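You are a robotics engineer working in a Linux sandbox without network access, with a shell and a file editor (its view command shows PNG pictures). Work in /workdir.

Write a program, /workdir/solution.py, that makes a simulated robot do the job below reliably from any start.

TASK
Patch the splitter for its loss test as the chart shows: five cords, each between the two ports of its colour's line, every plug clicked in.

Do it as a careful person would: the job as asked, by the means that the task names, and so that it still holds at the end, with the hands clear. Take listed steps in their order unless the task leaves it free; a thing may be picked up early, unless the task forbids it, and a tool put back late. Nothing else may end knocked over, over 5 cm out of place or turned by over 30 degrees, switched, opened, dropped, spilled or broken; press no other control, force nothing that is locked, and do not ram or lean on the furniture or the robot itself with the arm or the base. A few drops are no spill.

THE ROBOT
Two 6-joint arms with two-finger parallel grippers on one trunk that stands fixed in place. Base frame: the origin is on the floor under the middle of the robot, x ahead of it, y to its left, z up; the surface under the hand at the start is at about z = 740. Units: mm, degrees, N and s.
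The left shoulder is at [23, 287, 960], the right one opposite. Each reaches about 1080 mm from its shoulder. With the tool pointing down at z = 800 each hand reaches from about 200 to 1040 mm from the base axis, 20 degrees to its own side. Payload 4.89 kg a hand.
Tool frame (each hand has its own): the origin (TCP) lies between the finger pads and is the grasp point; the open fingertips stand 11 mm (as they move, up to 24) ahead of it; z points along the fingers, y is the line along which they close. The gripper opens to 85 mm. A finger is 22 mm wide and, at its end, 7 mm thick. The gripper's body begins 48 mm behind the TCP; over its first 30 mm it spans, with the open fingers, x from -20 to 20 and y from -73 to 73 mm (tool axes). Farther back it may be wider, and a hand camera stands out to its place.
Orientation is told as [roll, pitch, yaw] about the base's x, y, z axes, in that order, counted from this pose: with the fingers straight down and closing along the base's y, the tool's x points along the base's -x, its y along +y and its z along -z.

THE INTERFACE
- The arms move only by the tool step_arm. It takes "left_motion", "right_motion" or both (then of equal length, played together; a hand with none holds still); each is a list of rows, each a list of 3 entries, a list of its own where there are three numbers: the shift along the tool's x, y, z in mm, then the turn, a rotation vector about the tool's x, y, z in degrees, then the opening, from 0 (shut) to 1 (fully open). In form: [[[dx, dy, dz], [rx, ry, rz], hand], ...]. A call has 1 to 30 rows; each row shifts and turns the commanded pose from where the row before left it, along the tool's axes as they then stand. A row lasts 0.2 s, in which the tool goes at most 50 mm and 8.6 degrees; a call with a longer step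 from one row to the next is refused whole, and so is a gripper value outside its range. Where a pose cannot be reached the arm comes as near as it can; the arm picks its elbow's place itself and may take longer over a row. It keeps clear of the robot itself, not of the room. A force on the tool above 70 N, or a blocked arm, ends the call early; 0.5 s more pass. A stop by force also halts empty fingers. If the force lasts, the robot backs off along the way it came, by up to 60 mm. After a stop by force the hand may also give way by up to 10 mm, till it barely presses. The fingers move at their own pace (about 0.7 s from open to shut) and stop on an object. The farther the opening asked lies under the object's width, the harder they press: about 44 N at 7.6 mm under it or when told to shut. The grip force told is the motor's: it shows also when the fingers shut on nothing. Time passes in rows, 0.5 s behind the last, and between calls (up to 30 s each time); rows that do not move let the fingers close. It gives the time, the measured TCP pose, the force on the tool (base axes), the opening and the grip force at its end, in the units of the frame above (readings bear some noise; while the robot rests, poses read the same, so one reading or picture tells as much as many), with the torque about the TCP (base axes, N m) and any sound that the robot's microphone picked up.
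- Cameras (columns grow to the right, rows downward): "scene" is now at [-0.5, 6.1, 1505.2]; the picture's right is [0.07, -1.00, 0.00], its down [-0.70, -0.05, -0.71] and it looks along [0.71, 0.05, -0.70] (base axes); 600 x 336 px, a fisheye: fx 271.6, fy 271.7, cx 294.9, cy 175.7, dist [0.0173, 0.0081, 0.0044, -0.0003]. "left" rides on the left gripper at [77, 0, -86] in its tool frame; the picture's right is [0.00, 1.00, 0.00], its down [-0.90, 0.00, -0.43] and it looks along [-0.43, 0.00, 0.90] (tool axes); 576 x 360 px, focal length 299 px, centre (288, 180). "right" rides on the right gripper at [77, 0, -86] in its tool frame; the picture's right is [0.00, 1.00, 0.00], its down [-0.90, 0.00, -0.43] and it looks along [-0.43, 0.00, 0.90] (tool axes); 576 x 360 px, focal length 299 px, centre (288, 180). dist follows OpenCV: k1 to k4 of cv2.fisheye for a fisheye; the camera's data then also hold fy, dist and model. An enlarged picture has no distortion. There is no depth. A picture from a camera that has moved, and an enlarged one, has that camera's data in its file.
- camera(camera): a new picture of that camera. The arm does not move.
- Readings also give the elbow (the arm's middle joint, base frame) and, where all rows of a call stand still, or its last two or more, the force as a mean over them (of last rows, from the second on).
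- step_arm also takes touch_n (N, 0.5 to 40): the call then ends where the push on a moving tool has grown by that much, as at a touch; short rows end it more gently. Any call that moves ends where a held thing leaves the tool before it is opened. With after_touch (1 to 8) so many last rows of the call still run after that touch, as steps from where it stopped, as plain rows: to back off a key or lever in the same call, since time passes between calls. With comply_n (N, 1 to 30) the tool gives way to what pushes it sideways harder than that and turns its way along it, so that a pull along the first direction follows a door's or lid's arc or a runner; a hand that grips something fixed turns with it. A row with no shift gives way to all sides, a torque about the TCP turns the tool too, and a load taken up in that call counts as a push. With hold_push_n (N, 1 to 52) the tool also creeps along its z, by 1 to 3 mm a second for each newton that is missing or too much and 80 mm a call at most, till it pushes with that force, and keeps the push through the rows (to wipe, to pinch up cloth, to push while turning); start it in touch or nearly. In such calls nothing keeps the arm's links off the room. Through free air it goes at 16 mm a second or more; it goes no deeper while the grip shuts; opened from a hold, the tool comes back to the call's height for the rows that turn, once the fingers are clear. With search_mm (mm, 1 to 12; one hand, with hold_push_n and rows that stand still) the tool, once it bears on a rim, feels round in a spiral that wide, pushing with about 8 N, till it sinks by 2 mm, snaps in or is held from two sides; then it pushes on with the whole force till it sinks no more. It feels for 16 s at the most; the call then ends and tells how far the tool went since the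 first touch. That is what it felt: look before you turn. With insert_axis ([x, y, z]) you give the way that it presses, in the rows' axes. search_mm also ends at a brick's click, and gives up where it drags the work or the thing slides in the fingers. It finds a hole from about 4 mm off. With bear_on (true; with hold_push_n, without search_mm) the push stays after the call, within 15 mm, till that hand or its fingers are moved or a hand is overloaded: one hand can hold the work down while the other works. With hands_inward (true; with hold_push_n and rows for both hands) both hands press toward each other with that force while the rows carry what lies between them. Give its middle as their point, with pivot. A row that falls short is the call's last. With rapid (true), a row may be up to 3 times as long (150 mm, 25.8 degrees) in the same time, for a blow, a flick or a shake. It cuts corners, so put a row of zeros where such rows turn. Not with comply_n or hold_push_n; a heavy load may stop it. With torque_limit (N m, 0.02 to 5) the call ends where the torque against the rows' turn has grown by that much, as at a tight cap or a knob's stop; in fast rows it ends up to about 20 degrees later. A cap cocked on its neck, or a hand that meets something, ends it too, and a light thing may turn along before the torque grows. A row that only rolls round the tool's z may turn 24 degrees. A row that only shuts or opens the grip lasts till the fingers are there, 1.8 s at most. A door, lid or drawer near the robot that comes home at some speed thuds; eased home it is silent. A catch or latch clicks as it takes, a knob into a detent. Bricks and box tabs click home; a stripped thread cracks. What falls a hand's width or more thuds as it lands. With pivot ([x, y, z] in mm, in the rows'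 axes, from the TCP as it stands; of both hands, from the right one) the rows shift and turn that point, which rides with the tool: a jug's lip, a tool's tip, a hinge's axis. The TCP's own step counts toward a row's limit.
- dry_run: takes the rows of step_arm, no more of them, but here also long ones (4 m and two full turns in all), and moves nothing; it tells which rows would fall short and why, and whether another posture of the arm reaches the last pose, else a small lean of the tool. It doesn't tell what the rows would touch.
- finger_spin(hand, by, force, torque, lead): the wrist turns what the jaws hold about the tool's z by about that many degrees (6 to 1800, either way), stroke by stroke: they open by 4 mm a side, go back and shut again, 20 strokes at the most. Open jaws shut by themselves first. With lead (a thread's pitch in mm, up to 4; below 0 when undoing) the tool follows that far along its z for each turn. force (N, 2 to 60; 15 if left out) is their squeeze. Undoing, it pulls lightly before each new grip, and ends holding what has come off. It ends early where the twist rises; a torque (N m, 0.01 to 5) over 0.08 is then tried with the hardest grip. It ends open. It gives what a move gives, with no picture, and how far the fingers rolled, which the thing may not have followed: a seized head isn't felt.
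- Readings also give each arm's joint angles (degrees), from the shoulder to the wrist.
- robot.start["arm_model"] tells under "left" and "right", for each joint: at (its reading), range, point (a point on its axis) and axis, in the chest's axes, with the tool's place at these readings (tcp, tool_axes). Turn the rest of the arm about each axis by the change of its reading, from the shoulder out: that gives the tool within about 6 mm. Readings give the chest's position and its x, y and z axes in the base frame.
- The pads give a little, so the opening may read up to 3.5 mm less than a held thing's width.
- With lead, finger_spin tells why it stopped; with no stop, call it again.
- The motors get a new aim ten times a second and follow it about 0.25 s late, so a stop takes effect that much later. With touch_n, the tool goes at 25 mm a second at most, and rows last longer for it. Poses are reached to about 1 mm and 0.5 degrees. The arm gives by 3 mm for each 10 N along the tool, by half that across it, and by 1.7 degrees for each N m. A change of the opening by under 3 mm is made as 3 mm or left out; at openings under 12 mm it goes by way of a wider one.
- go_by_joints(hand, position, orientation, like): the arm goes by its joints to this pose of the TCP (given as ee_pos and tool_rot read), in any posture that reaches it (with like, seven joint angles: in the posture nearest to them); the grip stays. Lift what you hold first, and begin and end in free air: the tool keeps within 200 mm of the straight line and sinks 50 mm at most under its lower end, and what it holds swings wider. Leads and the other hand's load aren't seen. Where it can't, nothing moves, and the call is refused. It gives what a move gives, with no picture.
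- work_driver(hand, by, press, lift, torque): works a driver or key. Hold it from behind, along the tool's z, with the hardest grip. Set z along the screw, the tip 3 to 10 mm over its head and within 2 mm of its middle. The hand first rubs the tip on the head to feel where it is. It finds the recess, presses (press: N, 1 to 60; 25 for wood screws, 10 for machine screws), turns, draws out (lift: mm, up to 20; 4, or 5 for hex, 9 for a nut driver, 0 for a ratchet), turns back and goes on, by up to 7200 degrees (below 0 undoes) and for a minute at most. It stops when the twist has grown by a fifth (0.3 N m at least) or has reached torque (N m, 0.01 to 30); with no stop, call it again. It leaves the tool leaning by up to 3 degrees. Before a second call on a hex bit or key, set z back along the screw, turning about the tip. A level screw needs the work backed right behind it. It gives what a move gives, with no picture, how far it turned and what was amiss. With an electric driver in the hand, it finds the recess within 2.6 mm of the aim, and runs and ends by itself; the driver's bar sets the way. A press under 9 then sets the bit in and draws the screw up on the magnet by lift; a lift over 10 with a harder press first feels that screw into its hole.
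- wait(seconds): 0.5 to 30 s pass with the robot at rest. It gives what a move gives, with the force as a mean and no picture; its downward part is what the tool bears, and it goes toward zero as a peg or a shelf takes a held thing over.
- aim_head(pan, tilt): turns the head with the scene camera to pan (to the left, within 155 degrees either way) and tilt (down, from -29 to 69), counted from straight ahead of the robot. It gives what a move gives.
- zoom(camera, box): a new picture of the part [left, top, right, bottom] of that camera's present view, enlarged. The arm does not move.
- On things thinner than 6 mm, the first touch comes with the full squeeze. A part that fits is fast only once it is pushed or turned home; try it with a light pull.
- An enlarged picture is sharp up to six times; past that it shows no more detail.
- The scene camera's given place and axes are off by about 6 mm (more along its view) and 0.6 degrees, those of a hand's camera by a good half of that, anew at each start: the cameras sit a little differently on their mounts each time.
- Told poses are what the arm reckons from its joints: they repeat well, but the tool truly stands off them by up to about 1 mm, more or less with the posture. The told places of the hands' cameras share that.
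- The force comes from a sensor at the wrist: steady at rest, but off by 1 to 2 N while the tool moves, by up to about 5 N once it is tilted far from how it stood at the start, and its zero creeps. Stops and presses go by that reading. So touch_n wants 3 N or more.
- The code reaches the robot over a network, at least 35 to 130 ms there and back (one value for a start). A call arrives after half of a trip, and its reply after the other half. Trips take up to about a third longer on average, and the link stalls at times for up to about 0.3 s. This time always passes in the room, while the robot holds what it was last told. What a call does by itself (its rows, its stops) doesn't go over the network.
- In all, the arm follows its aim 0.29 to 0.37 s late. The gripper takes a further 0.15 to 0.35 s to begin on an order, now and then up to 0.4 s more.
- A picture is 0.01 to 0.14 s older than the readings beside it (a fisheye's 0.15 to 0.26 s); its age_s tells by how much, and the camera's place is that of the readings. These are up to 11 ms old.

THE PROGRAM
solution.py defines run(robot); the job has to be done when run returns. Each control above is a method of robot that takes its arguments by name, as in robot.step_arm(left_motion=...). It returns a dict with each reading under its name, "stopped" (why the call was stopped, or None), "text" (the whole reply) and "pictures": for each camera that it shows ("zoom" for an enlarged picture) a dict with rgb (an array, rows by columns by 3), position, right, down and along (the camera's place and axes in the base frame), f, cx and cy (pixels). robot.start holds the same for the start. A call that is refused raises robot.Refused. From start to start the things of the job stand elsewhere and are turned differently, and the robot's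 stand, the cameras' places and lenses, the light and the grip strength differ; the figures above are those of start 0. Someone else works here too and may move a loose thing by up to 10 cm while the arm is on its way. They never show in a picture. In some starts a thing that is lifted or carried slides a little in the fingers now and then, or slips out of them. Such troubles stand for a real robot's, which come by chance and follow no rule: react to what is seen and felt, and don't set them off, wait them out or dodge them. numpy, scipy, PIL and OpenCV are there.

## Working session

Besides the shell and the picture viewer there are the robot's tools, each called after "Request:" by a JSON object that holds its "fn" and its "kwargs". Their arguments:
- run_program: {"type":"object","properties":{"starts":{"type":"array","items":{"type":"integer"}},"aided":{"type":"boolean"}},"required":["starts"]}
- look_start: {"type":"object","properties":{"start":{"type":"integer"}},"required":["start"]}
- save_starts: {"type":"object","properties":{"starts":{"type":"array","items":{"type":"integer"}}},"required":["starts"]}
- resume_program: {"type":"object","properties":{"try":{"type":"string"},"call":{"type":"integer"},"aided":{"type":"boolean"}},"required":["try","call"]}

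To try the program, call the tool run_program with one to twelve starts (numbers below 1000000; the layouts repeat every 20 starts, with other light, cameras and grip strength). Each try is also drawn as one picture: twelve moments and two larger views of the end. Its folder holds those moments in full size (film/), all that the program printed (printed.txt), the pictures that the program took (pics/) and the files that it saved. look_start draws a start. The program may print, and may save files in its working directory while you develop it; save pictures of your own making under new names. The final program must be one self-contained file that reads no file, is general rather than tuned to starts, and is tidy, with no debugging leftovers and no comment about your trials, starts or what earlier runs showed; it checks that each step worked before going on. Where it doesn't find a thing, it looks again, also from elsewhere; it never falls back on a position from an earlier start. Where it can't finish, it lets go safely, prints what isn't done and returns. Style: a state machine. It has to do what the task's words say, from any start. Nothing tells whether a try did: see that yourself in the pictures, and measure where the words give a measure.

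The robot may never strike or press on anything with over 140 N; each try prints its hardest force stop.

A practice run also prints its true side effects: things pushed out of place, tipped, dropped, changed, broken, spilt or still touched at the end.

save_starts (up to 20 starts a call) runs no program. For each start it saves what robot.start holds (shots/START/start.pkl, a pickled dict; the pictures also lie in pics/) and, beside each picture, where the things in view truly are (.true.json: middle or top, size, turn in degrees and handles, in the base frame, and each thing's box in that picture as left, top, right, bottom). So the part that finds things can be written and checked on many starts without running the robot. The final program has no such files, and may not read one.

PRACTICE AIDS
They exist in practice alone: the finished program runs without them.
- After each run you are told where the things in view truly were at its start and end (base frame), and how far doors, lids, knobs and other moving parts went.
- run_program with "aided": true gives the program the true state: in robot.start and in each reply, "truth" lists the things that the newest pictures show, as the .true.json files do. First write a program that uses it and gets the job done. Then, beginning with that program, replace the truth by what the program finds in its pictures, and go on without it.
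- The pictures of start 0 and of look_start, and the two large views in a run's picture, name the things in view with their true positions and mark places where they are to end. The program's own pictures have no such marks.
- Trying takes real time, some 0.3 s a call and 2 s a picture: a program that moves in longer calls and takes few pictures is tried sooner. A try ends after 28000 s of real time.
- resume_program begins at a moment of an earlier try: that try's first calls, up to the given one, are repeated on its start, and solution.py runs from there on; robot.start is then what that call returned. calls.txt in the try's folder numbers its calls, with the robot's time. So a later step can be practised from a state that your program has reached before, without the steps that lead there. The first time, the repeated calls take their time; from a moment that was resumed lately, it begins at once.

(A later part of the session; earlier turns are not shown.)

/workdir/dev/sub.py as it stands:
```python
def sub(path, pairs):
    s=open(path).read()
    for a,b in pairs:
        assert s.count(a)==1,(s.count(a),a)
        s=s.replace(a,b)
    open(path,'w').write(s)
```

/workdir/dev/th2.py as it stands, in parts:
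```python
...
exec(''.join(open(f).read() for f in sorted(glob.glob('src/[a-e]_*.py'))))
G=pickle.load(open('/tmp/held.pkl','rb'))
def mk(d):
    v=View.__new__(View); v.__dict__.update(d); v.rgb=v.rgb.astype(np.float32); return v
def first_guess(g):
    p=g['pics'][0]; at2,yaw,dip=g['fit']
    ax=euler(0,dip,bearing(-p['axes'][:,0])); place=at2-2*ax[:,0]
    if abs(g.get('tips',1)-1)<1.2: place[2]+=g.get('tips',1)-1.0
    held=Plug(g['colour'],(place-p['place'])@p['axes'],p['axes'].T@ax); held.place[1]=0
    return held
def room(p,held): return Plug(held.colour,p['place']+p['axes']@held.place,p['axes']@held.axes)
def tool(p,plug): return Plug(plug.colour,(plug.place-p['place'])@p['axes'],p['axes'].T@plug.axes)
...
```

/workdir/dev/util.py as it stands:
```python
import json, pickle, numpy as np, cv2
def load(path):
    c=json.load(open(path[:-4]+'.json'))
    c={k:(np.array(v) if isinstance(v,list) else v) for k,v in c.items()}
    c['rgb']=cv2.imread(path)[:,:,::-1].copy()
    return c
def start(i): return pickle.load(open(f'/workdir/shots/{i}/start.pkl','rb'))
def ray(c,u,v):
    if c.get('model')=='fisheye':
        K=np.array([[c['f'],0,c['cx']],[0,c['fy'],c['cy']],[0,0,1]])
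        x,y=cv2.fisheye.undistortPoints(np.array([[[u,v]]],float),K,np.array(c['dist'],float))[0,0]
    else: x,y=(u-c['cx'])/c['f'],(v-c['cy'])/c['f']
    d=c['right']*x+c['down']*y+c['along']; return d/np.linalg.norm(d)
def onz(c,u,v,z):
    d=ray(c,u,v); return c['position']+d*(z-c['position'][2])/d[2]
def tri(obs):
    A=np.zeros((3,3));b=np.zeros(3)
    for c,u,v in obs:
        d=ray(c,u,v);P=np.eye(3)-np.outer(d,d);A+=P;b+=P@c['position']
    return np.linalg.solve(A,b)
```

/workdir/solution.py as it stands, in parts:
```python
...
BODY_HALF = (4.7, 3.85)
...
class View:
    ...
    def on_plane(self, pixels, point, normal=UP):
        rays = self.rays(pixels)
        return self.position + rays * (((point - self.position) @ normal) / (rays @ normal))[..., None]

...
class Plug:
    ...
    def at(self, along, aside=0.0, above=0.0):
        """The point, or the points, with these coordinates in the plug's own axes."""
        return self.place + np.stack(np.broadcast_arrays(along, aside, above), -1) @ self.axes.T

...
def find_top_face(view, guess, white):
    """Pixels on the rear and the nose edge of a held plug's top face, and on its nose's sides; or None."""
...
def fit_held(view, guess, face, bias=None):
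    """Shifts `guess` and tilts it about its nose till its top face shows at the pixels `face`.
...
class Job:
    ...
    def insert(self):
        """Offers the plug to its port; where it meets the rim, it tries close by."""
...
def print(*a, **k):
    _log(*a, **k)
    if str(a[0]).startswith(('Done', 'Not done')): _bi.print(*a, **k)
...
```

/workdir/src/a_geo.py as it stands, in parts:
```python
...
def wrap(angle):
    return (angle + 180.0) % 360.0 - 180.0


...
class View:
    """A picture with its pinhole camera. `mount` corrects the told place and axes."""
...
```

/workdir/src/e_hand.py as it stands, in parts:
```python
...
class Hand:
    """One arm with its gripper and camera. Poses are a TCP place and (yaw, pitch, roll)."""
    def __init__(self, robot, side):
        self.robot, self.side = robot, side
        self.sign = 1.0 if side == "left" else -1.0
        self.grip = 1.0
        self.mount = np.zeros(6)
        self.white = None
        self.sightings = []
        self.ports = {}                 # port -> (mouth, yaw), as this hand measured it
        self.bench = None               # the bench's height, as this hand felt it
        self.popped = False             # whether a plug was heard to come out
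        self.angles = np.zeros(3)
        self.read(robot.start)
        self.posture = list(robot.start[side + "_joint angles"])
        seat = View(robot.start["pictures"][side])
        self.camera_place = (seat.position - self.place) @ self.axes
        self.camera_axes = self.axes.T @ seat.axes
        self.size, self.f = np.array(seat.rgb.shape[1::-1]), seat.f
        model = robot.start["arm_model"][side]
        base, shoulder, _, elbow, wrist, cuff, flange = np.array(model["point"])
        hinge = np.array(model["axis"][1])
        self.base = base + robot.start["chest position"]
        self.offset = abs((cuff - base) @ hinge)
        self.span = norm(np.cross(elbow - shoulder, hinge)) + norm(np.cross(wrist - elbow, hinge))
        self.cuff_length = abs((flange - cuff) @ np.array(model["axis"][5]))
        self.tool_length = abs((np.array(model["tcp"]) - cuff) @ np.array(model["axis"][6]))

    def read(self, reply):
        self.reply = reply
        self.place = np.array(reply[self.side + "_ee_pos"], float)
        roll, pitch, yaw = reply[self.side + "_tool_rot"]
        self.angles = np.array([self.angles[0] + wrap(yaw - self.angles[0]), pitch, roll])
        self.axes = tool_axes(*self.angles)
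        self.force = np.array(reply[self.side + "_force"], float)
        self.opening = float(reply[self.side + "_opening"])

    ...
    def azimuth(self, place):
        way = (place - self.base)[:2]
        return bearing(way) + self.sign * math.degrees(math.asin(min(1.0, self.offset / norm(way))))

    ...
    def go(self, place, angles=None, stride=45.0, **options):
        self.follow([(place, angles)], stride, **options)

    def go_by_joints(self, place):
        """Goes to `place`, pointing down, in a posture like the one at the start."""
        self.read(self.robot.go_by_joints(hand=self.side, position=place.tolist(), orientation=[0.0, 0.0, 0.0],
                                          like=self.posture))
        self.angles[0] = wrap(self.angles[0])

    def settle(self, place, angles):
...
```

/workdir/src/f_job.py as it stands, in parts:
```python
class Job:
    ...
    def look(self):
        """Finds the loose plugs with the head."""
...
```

View /workdir/v/a.png

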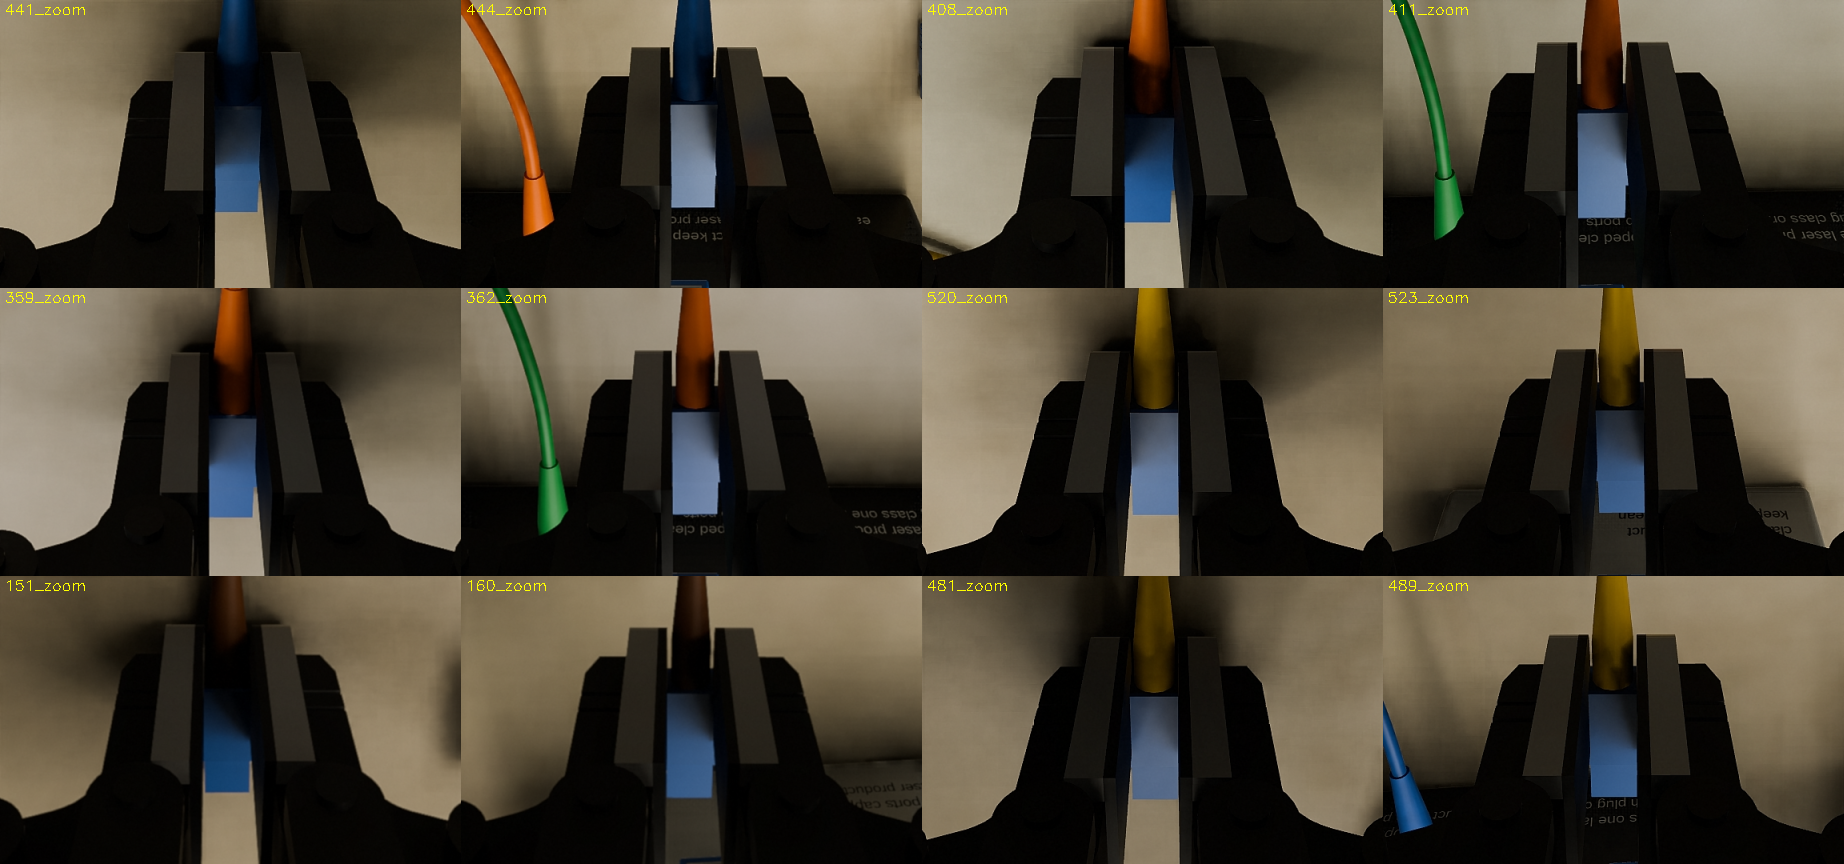

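```bash
cd /workdir && sed -i "s#G=pickle.load(open('/tmp/held.pkl','rb'))#G=pickle.load(open(os.environ.get('HELD','/tmp/held.pkl'),'rb'))#" dev/th2.py && cat > /tmp/t2.py <<'EOF'
import sys; sys.path.insert(0,'dev')
from th2 import *
want={('63',393),('70',363),('70',316),('87',470),('87',123),('87',433)}
for g in G:
    if (g['run'][-2:],g['pics'][0]['n']) not in want: continue
    held=first_guess(g); h0=held; bias=None
    for k,p in enumerate(g['pics']):
        v=mk(p['view']); gu=room(p,held); f=find_top_face(v,gu,g['white'])
        g0=room(p,h0); loc=(v.on_plane(f,g0.at(0,0,BODY_HALF[1]),g0.axes[:,2])-g0.place)@g0.axes
        pl,lo=fit_held(v,gu,f,bias); bias=lo if bias is None else bias; held=tool(p,pl)
        print(g['run'][-2:],p['n'],'rear %.2f nose %.2f r %.2f l %.2f'%(loc[0,0],loc[1,0],loc[2,1],loc[3,1]),'new',held.place.round(1),'log',p['old'],p['oldp'],lo.round(2))
EOF
HELD=/tmp/held23.pkl python3 /tmp/t2.py; grep -n "def find_top_face" -A3 runs/023_start63/solution.py; grep -n "def see_held" -A16 runs/023_start63/solution.py
```

```text
63 393 rear -0.05 nose 24.19 r -2.32 l 5.60 new [ 2.3  1.6 22.6] log [-0.5  1.2 22.5] 1.3 [0.   0.32 0.49 0.  ]
63 396 rear 0.62 nose 24.18 r -2.36 l 5.68 new [ 2.3  1.6 22.3] log [ 3.1  1.4 20.8] -1.8 [-0.   -0.03  0.38  0.  ]
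70 316 rear 0.48 nose 23.84 r -4.67 l 3.63 new [-0.7 -0.5 21.6] log [ 0.5 -0.3 21.6] 0.1 [-0.   -0.03  0.13 -0.  ]
70 319 rear -0.44 nose 23.55 r -4.66 l 3.78 new [-0.5 -0.4 22.2] log [ 0.6 -0.6 21.1] 1.4 [-0.    0.12  0.    0.  ]
70 363 rear 1.20 nose 24.56 r -4.20 l 4.08 new [ 1.3 -0.1 21.5] log [-0.4  1.5 21.5] -0.0 [ 0.   -0.03  0.15 -0.  ]
70 366 rear 1.17 nose 24.52 r -4.31 l 4.15 new [ 1.3 -0.1 21.5] log [ 2.8 -0.1 20. ] -1.1 [-0.   -0.05 -0.02 -0.  ]
87 123 rear -0.12 nose 22.64 r -4.04 l 4.43 new [ 1.8  0.2 21. ] log [ 1.6 -0.5 21. ] 2.9 [-0.   -0.31 -0.02  0.  ]
87 130 rear 0.44 nose 23.17 r -4.19 l 4.16 new [ 1.2 -0.  21. ] log [ 1.5 -0.1 20.9] 2.8 [ 0.   -0.28  0.09 -0.  ]
87 433 rear 1.09 nose 24.57 r -3.27 l 5.19 new [ 0.2  1.  22.3] log [-0.4  0.6 21.5] -0.2 [ 0.    0.01 -0.02  0.  ]
87 440 rear 1.12 nose 24.56 r -3.27 l 5.19 new [ 0.2  1.  22.2] log [ 0.4  0.9 21.9] -0.4 [ 0.    0.   -0.02  0.  ]
87 470 rear 0.71 nose 24.08 r -3.23 l 5.22 new [ 0.1  1.  21.9] log [ 0.1 -1.  21.5] -0.6 [ 0.   -0.03  0.    0.  ]
87 473 rear 0.71 nose 24.07 r -3.11 l 5.29 new [ 0.1  1.1 21.9] log [ 0.1  1.  21.5] -0.6 [-0.   -0.04  0.04  0.  ]
571:def find_top_face(view, guess, white):
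572-    """Pixels on the rear and the nose edge of a held plug's top face, and on its nose's sides; or None."""
573-    tint = ((view.rgb / white) ** 2 @ [-1.0, 0.0, 1.0]).astype(np.float32)
574-    along, aside = np.arange(8.0, 38.0, 0.04), np.arange(-7.0, 7.0, 0.02)
1359:    def see_held(self):
1360-        """Measures how the plug sits in the fingers. The first picture is the later ones' reference."""
1361-        hand = self.hand
1362-        guess = hand.in_room(self.held)
1363-        view = hand.look(guess.at(8.0), 3.0)
1364-        face = find_top_face(view, guess, hand.white)
1365-        if face is None:
1366-            return False
1367-        plug, left_over = fit_held(view, guess, face, self.held_bias)
1368-        self.held = hand.in_tool(plug)
1369-        if self.held_bias is None:
1370-            self.held_bias = left_over
1371-        return True
1372-
1373-    def levelling_pitch(self):
1374-        """The tool's pitch that makes the held plug level."""
1375-        return -math.degrees(math.asin(self.held.axes[2, 0]))
```

```bash
cd /workdir && sed -n '465,474p' runs/023_start87/calls.txt | cut -c1-260; python3 - <<'EOF'
import pickle,os,numpy as np
G=pickle.load(open('/tmp/held23.pkl','rb'))
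for g in G:
    if g['run'][-2:]=='87' and g['pics'][0]['n']==470:
        for p in g['pics']: print(p['n'],p['place'].round(1),p['f']); print(open(p['f'][:-4]+'.json').read().replace('\n','').replace('  ','')[:500])
EOF
ls runs/023_start87/pics | tail -4
```

```text
465 1035.3 s step_arm
466 1037.9 s step_arm
467 1040.4 s step_arm
468 1041.3 s step_arm
469 1042.6 s step_arm
470 1042.7 s zoom
471 1053.3 s step_arm
472 1054.2 s step_arm
473 1054.2 s zoom
474 1056.8 s step_arm
470 [465.9 229.9 765.6] runs/023_start87/pics/520_zoom.png
{"position": [469.7, 153.4, 851.3], "right": [-0.9972, -0.0753, -0.0085], "down": [-0.0714, 0.8973, 0.4356], "along": [-0.0252, 0.4349, -0.9001], "f": 898.0, "cx": 318.0, "cy": -21.0, "age_s": 0.067}
473 [627.8 150.7 826.7] runs/023_start87/pics/523_zoom.png
{"position": [551.8, 153.1, 912.9], "right": [0.0095, 0.9999, -0.0057], "down": [0.9029, -0.0061, 0.4299], "along": [0.4298, -0.0091, -0.9029], "f": 898.0, "cx": 324.0, "cy": -24.0, "age_s": 0.089}
671_zoom.json
671_zoom.png
673_zoom.json
673_zoom.png
```

```bash
cd /workdir && cat > solution.py <<'EOF'
def run(robot):
    s = robot.start
    print('start', s.get('clock'), s['left_ee_pos'], s['left_tool_rot'], s['left_force'], s['left_opening'])
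    r = robot.zoom(camera='left', box=[192, 120, 384, 240])
    print(sorted(r.keys())); print(r['text'][:400]); print(r['pictures']['zoom']['position'])
    r = robot.camera(camera='left')
    print(sorted(r.keys())); print(r['pictures']['left']['position'])
    for k in range(2):
        r = robot.wait(seconds=0.5)
        print('wait', r['clock'], r['left_ee_pos'], r['left_tool_rot'], r['left_force'], r['left_opening'])
    r = robot.zoom(camera='left', box=[192, 120, 384, 240]); print(r['pictures']['zoom']['position'])
EOF
```

```text
(no output)
```

Request:
{"fn": "resume_program", "kwargs": {"try": "023_start87", "call": 469, "aided": true}}

```text
start 87: the program ran to its end; ended at 1045 s after 5 calls; force stops 0; side effects: st yellow cord a is still touched; picture: runs/024_start87/film.png
truly, at the start (base frame, mm): yellow test cord middle [506.0, 41.0, 743.0]; yellow cord plug middle [609.0, 90.0, 744.0], turned -79.0 degrees; yellow cord plug middle [629.0, 41.0, 744.0], turned -80.0 degrees; blue test cord middle [505.0, -214.0, 743.0]; blue cord plug middle [602.0, -145.0, 744.0], turned -67.0 degrees; blue cord plug middle [620.0, -191.0, 745.0], turned -69.0 degrees; orange test cord middle [500.0, 145.0, 742.0]; orange cord plug middle [591.0, 217.0, 744.0], turned -64.0 degrees; orange cord plug middle [613.0, 171.0, 744.0], turned -64.0 degrees; green test cord middle [514.0, -227.0, 743.0]; green cord plug middle [632.0, -239.0, 744.0], turned -111.0 degrees; green cord plug middle [610.0, -290.0, 744.0], turned -105.0 degrees; brown test cord middle [483.0, -13.0, 743.0]; brown cord plug middle [598.0, -31.0, 744.0], turned -111.0 degrees; brown cord plug middle [579.0, -79.0, 744.0], turned -112.0 degrees; teal sample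 bobbin middle [530.0, -625.0, 758.0], turned -180.0 degrees
truly, at the end (base frame, mm): yellow test cord middle [521.0, 66.0, 749.0]; yellow cord plug middle [464.0, 229.0, 744.0], turned 4.0 degrees; blue test cord middle [582.0, -132.0, 763.0]; blue cord plug middle [682.0, -232.0, 788.0], turned -90.0 degrees; orange test cord middle [586.0, -169.0, 763.0]; orange cord plug middle [682.0, -264.0, 788.0], turned -90.0 degrees; green test cord middle [587.0, -188.0, 761.0]; green cord plug middle [682.0, -296.0, 788.0], turned -90.0 degrees; brown test cord middle [588.0, -225.0, 759.0]; brown cord plug middle [682.0, -122.0, 788.0], turned -90.0 degrees; brown cord plug middle [682.0, -328.0, 788.0], turned -90.0 degrees; teal sample bobbin middle [530.0, -625.0, 758.0], turned -180.0 degrees; brown sample bobbin middle [615.0, -625.0, 758.0], turned -180.0 degrees; white sample bobbin middle [530.0, -705.0, 758.0], turned -180.0 degrees; red sample bobbin middle [700.0, -625.0, 758.0], turned -180.0 degrees; purple sample bobbin middle [615.0, -705.0, 758.0], turned -180.0 degrees
start 1042.6 [463.9, 229.5, 765.3] [-0.4, -0.4, 94.4] [-0.3, -0.3, 0.2] 9.2
['3.00 times; it has an f, cx and cy of its own', 'pictures', 'stopped', 'text', 'truth']
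3.00 times; it has an f, cx and cy of its own
[469.9 153.4 851.5]
['pictures', 'stopped', 'taken', 'text', 'truth']
[469.9 153.4 851.5]
wait 1043.9 [463.9, 229.5, 765.3] [-0.4, -0.4, 94.4] [-0.5, 0.0, 0.4] 9.2
wait 1044.9 [463.9, 229.5, 765.3] [-0.4, -0.4, 94.4] [-0.3, 0.0, 0.3] 9.2
[469.9 153.4 851.5]
```

```bash
cd /workdir && cat src/[a-e]_*.py > solution.py && cat >> solution.py <<'EOF'

def run(robot):
    for side in ('left', 'right'):
        h = Hand(robot, side)
        print(side, 'start', h.camera_place.round(2), h.place, robot.start[side + '_tool_rot'])
        p0 = np.array([560.0, 250.0 * h.sign, 960.0])
        for p, yaw in ((p0, 0), (p0, 90), (p0, -90), (p0, 0), (p0 + [120, -100 * h.sign, -40], 0), (p0 + [120, -100 * h.sign, -40], 90), (p0, 0)):
            h.go(p, (yaw, 0.0, 0.0))
            v = h.look()
            a = Rotation.from_matrix(h.camera_axes.T @ h.axes.T @ v.told_axes).as_rotvec(degrees=True)
            print(yaw, h.place, h.reply[side + '_tool_rot'], ((v.told_position - h.place) @ h.axes).round(2), a.round(2))
        h.go(np.array([520.0, 480.0 * h.sign, 1000.0]), (0.0, 0.0, 0.0))
EOF
```

```text
(no output)
```

Request:
{"fn": "run_program", "kwargs": {"starts": [87], "aided": true}}

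```text
start 87: the program crashed; ended at 16 s after 10 calls; force stops 0; side effects: none; picture: runs/025_start87/film.png
truly, at the start (base frame, mm): yellow test cord middle [506.0, 41.0, 743.0]; yellow cord plug middle [609.0, 90.0, 744.0], turned -79.0 degrees; yellow cord plug middle [629.0, 41.0, 744.0], turned -80.0 degrees; blue test cord middle [505.0, -214.0, 743.0]; blue cord plug middle [602.0, -145.0, 744.0], turned -67.0 degrees; blue cord plug middle [620.0, -191.0, 745.0], turned -69.0 degrees; orange test cord middle [500.0, 145.0, 742.0]; orange cord plug middle [591.0, 217.0, 744.0], turned -64.0 degrees; orange cord plug middle [613.0, 171.0, 744.0], turned -64.0 degrees; green test cord middle [514.0, -227.0, 743.0]; green cord plug middle [632.0, -239.0, 744.0], turned -111.0 degrees; green cord plug middle [610.0, -290.0, 744.0], turned -105.0 degrees; brown test cord middle [483.0, -13.0, 743.0]; brown cord plug middle [598.0, -31.0, 744.0], turned -111.0 degrees; brown cord plug middle [579.0, -79.0, 744.0], turned -112.0 degrees; teal sample bobbin middle [530.0, -625.0, 758.0], turned -180.0 degrees
truly, at the end (base frame, mm): yellow test cord middle [506.0, 41.0, 743.0]; yellow cord plug middle [609.0, 90.0, 744.0], turned -79.0 degrees; yellow cord plug middle [629.0, 41.0, 744.0], turned -80.0 degrees; blue test cord middle [505.0, -214.0, 743.0]; blue cord plug middle [602.0, -145.0, 744.0], turned -67.0 degrees; blue cord plug middle [620.0, -191.0, 745.0], turned -69.0 degrees; orange test cord middle [500.0, 145.0, 742.0]; orange cord plug middle [591.0, 217.0, 744.0], turned -64.0 degrees; orange cord plug middle [613.0, 171.0, 744.0], turned -64.0 degrees; green test cord middle [514.0, -227.0, 743.0];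 green cord plug middle [632.0, -239.0, 744.0], turned -111.0 degrees; green cord plug middle [610.0, -290.0, 744.0], turned -105.0 degrees; brown test cord middle [483.0, -13.0, 743.0]; brown cord plug middle [598.0, -31.0, 744.0], turned -111.0 degrees; brown cord plug middle [579.0, -79.0, 744.0], turned -112.0 degrees; teal sample bobbin middle [530.0, -625.0, 758.0], turned -180.0 degrees
left start [ 76.2   1.4 -86.1] [ 593.8  166.  1077.4] [0.0, 0.0, 0.0]
0 [559.7 249.6 959.8] [-0.1, 0.0, 0.0] [ 75.8    1.55 -86.2 ] [-0.  0. -0.]
90 [560.1 249.8 959.5] [0.0, 0.0, 90.2] [ 75.8   -0.64 -86.3 ] [ 0.06  0.04 -0.05]
-90 [559.6 250.1 959.9] [-0.2, -0.1, -90.1] [ 78.05   0.76 -86.44] [0.04 0.16 0.01]
0 [559.7 247.8 959.4] [-0.6, -0.1, -179.8] [ 77.65  -1.23 -86.13] [0.13 0.1  0.01]
Traceback (most recent call last):
  File "solution.py", line 849, in run
    h.go(p, (yaw, 0.0, 0.0))
    ~~~~^^^^^^^^^^^^^^^^^^^^
  File "solution.py", line 784, in go
    self.follow([(place, angles)], stride, **options)
    ~~~~~~~~~~~^^^^^^^^^^^^^^^^^^^^^^^^^^^^^^^^^^^^^^
  File "solution.py", line 781, in follow
    raise Setback(f"the {self.side} hand did not get to {poses[-1][0].round()}: {stopped}")
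<run_path>.Setback: the left hand did not get to [680. 150. 920.]: None
```

```bash
cd /workdir && python3 - <<'EOF'
import sys; sys.path.insert(0,'dev')
from sub import sub
sub('src/e_hand.py',[('''        self.angles = np.zeros(3)
        self.read(robot.start)
        self.posture = list(robot.start[side + "_joint angles"])
        seat = View(robot.start["pictures"][side])
        self.camera_place = (seat.position - self.place) @ self.axes
        self.camera_axes = self.axes.T @ seat.axes
        self.size, self.f = np.array(seat.rgb.shape[1::-1]), seat.f
''','''        self.posture = list(robot.start[side + "_joint angles"])
'''),
('''        self.tool_length = abs((np.array(model["tcp"]) - cuff) @ np.array(model["axis"][6]))
''','''        self.tool_length = abs((np.array(model["tcp"]) - cuff) @ np.array(model["axis"][6]))
        self.read(robot.start)
        seat = View(robot.start["pictures"][side])
        self.camera_place = (seat.position - self.place) @ self.axes
        self.camera_axes = self.axes.T @ seat.axes
        self.size, self.f = np.array(seat.rgb.shape[1::-1]), seat.f
'''),
('''        self.angles = np.array([self.angles[0] + wrap(yaw - self.angles[0]), pitch, roll])
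''','''        azimuth = self.azimuth(self.place)
        self.angles = np.array([azimuth + wrap(yaw - azimuth), pitch, roll])        # as the wrist is turned
'''),
('''                                          like=self.posture))
        self.angles[0] = wrap(self.angles[0])
''','''                                          like=self.posture))
''')])
EOF
cat src/[a-e]_*.py > solution.py && cat >> solution.py <<'EOF'

def run(robot):
    for side in ('left', 'right'):
        h = Hand(robot, side)
        print(side, 'start', h.camera_place.round(2))
        p0 = np.array([560.0, 250.0 * h.sign, 960.0]); A = []; B = []
        for p, yaw, pitch in ((p0, 0, 0), (p0, 90, 0), (p0, -100, 0), (p0, 0, -30), (p0 + [160, -200 * h.sign, -40], 0, 0), (p0 + [160, -200 * h.sign, -40], 90, 0),
                       (p0 + [-100, 100 * h.sign, -130], -60, 0), (p0 + [-100, -200 * h.sign, -130], 120 * -h.sign, 0), (p0 + [0, 0, 250], 0, 0)):
            h.go(p, (yaw, pitch, 0.0))
            v = h.look()
            A.append(np.c_[h.axes, np.eye(3)]); B.append(v.told_position - h.place)
        x = np.linalg.lstsq(np.vstack(A), np.concatenate(B), rcond=None)[0]
        print(' cam', x[:3].round(2), 'bias', x[3:].round(2), 'res', np.abs(np.vstack(A) @ x - np.concatenate(B)).reshape(-1, 3).max(1).round(1))
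        h.go(np.array([520.0, 480.0 * h.sign, 1000.0]), (0.0, 0.0, 0.0))
EOF
```

```text
(no output)
```

Request:
{"fn": "run_program", "kwargs": {"starts": [87,70], "aided": true}}

```text
start 87: the program ran to its end; ended at 75 s after 38 calls; force stops 0; side effects: none; picture: runs/026_start87/film.png
truly, at the start (base frame, mm): yellow test cord middle [506.0, 41.0, 743.0]; yellow cord plug middle [609.0, 90.0, 744.0], turned -79.0 degrees; yellow cord plug middle [629.0, 41.0, 744.0], turned -80.0 degrees; blue test cord middle [505.0, -214.0, 743.0]; blue cord plug middle [602.0, -145.0, 744.0], turned -67.0 degrees; blue cord plug middle [620.0, -191.0, 745.0], turned -69.0 degrees; orange test cord middle [500.0, 145.0, 742.0]; orange cord plug middle [591.0, 217.0, 744.0], turned -64.0 degrees; orange cord plug middle [613.0, 171.0, 744.0], turned -64.0 degrees; green test cord middle [514.0, -227.0, 743.0]; green cord plug middle [632.0, -239.0, 744.0], turned -111.0 degrees; green cord plug middle [610.0, -290.0, 744.0], turned -105.0 degrees; brown test cord middle [483.0, -13.0, 743.0]; brown cord plug middle [598.0, -31.0, 744.0], turned -111.0 degrees; brown cord plug middle [579.0, -79.0, 744.0], turned -112.0 degrees; teal sample bobbin middle [530.0, -625.0, 758.0], turned -180.0 degrees
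truly, at the end (base frame, mm): yellow test cord middle [506.0, 41.0, 743.0]; yellow cord plug middle [609.0, 90.0, 744.0], turned -79.0 degrees; yellow cord plug middle [629.0, 41.0, 744.0], turned -80.0 degrees; blue test cord middle [505.0, -214.0, 743.0]; blue cord plug middle [602.0, -145.0, 744.0], turned -67.0 degrees; blue cord plug middle [620.0, -191.0, 745.0], turned -69.0 degrees; orange test cord middle [500.0, 145.0, 742.0]; orange cord plug middle [591.0, 217.0, 744.0], turned -64.0 degrees; orange cord plug middle [613.0, 171.0, 744.0], turned -64.0 degrees; green test cord middle [514.0, -227.0, 743.0]; green cord plug middle [632.0, -239.0, 744.0], turned -111.0 degrees; green cord plug middle [610.0, -290.0, 744.0], turned -105.0 degrees; brown test cord middle [483.0, -13.0, 743.0]; brown cord plug middle [598.0, -31.0, 744.0], turned -111.0 degrees; brown cord plug middle [579.0, -79.0, 744.0], turned -112.0 degrees; teal sample bobbin middle [530.0, -625.0, 758.0], turned -180.0 degrees
left start [ 76.2   1.4 -86.1]
 cam [ 7.686e+01  5.000e-02 -8.627e+01] bias [0.75 1.35 0.12] res [0.3 0.3 0.2 0.1 0.4 0.1 0.3 0.3 0.2]
right start [ 77.7  -0.1 -85.2]
 cam [ 7.678e+01  4.000e-02 -8.558e+01] bias [-0.9  -0.31 -0.53] res [0.4 0.3 0.3 0.  0.2 0.4 0.3 0.2 0.2]

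start 70: the program ran to its end; ended at 73 s after 38 calls; force stops 0; side effects: none; picture: runs/026_start70/film.png
truly, at the start (base frame, mm): yellow test cord middle [509.0, 88.0, 742.0]; yellow cord plug middle [627.0, 108.0, 744.0], turned -89.0 degrees; yellow cord plug middle [623.0, 62.0, 744.0], turned -97.0 degrees; blue test cord middle [524.0, -56.0, 742.0]; blue cord plug middle [642.0, -73.0, 744.0], turned -111.0 degrees; blue cord plug middle [623.0, -122.0, 744.0], turned -111.0 degrees; orange test cord middle [562.0, 166.0, 742.0]; orange cord plug middle [657.0, 238.0, 744.0], turned -64.0 degrees; orange cord plug middle [673.0, 188.0, 744.0], turned -65.0 degrees; green test cord middle [588.0, -211.0, 742.0]; green cord plug middle [704.0, -205.0, 744.0], turned -100.0 degrees; green cord plug middle [695.0, -257.0, 744.0], turned -100.0 degrees; brown test cord middle [583.0, 25.0, 742.0]; brown cord plug middle [699.0, 22.0, 744.0], turned -105.0 degrees; brown cord plug middle [686.0, -28.0, 744.0], turned -105.0 degrees; teal sample bobbin middle [580.0, -575.0, 758.0], turned 180.0 degrees
truly, at the end (base frame, mm): yellow test cord middle [509.0, 88.0, 742.0]; yellow cord plug middle [627.0, 108.0, 744.0], turned -89.0 degrees; yellow cord plug middle [623.0, 62.0, 744.0], turned -97.0 degrees; blue test cord middle [524.0, -56.0, 742.0]; blue cord plug middle [642.0, -73.0, 744.0], turned -111.0 degrees; blue cord plug middle [623.0, -122.0, 744.0], turned -111.0 degrees; orange test cord middle [562.0, 166.0, 742.0]; orange cord plug middle [657.0, 238.0, 744.0], turned -64.0 degrees; orange cord plug middle [673.0, 188.0, 744.0], turned -65.0 degrees; green test cord middle [588.0, -211.0, 742.0]; green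 cord plug middle [704.0, -205.0, 744.0], turned -100.0 degrees; green cord plug middle [695.0, -257.0, 744.0], turned -100.0 degrees; brown test cord middle [583.0, 25.0, 742.0]; brown cord plug middle [699.0, 22.0, 744.0], turned -105.0 degrees; brown cord plug middle [686.0, -28.0, 744.0], turned -105.0 degrees; teal sample bobbin middle [580.0, -575.0, 758.0], turned 180.0 degrees
left start [ 78.15  -0.39 -86.54]
 cam [ 7.684e+01  6.000e-02 -8.616e+01] bias [-1.22  0.15  0.21] res [0.2 0.1 0.2 0.1 0.3 0.2 0.1 0.2 0.1]
right start [ 76.2   -0.43 -85.1 ]
 cam [ 76.82   0.11 -85.75] bias [ 0.7  -0.55 -0.66] res [0.1 0.2 0.1 0.2 0.1 0.2 0.1 0.2 0.2]
```

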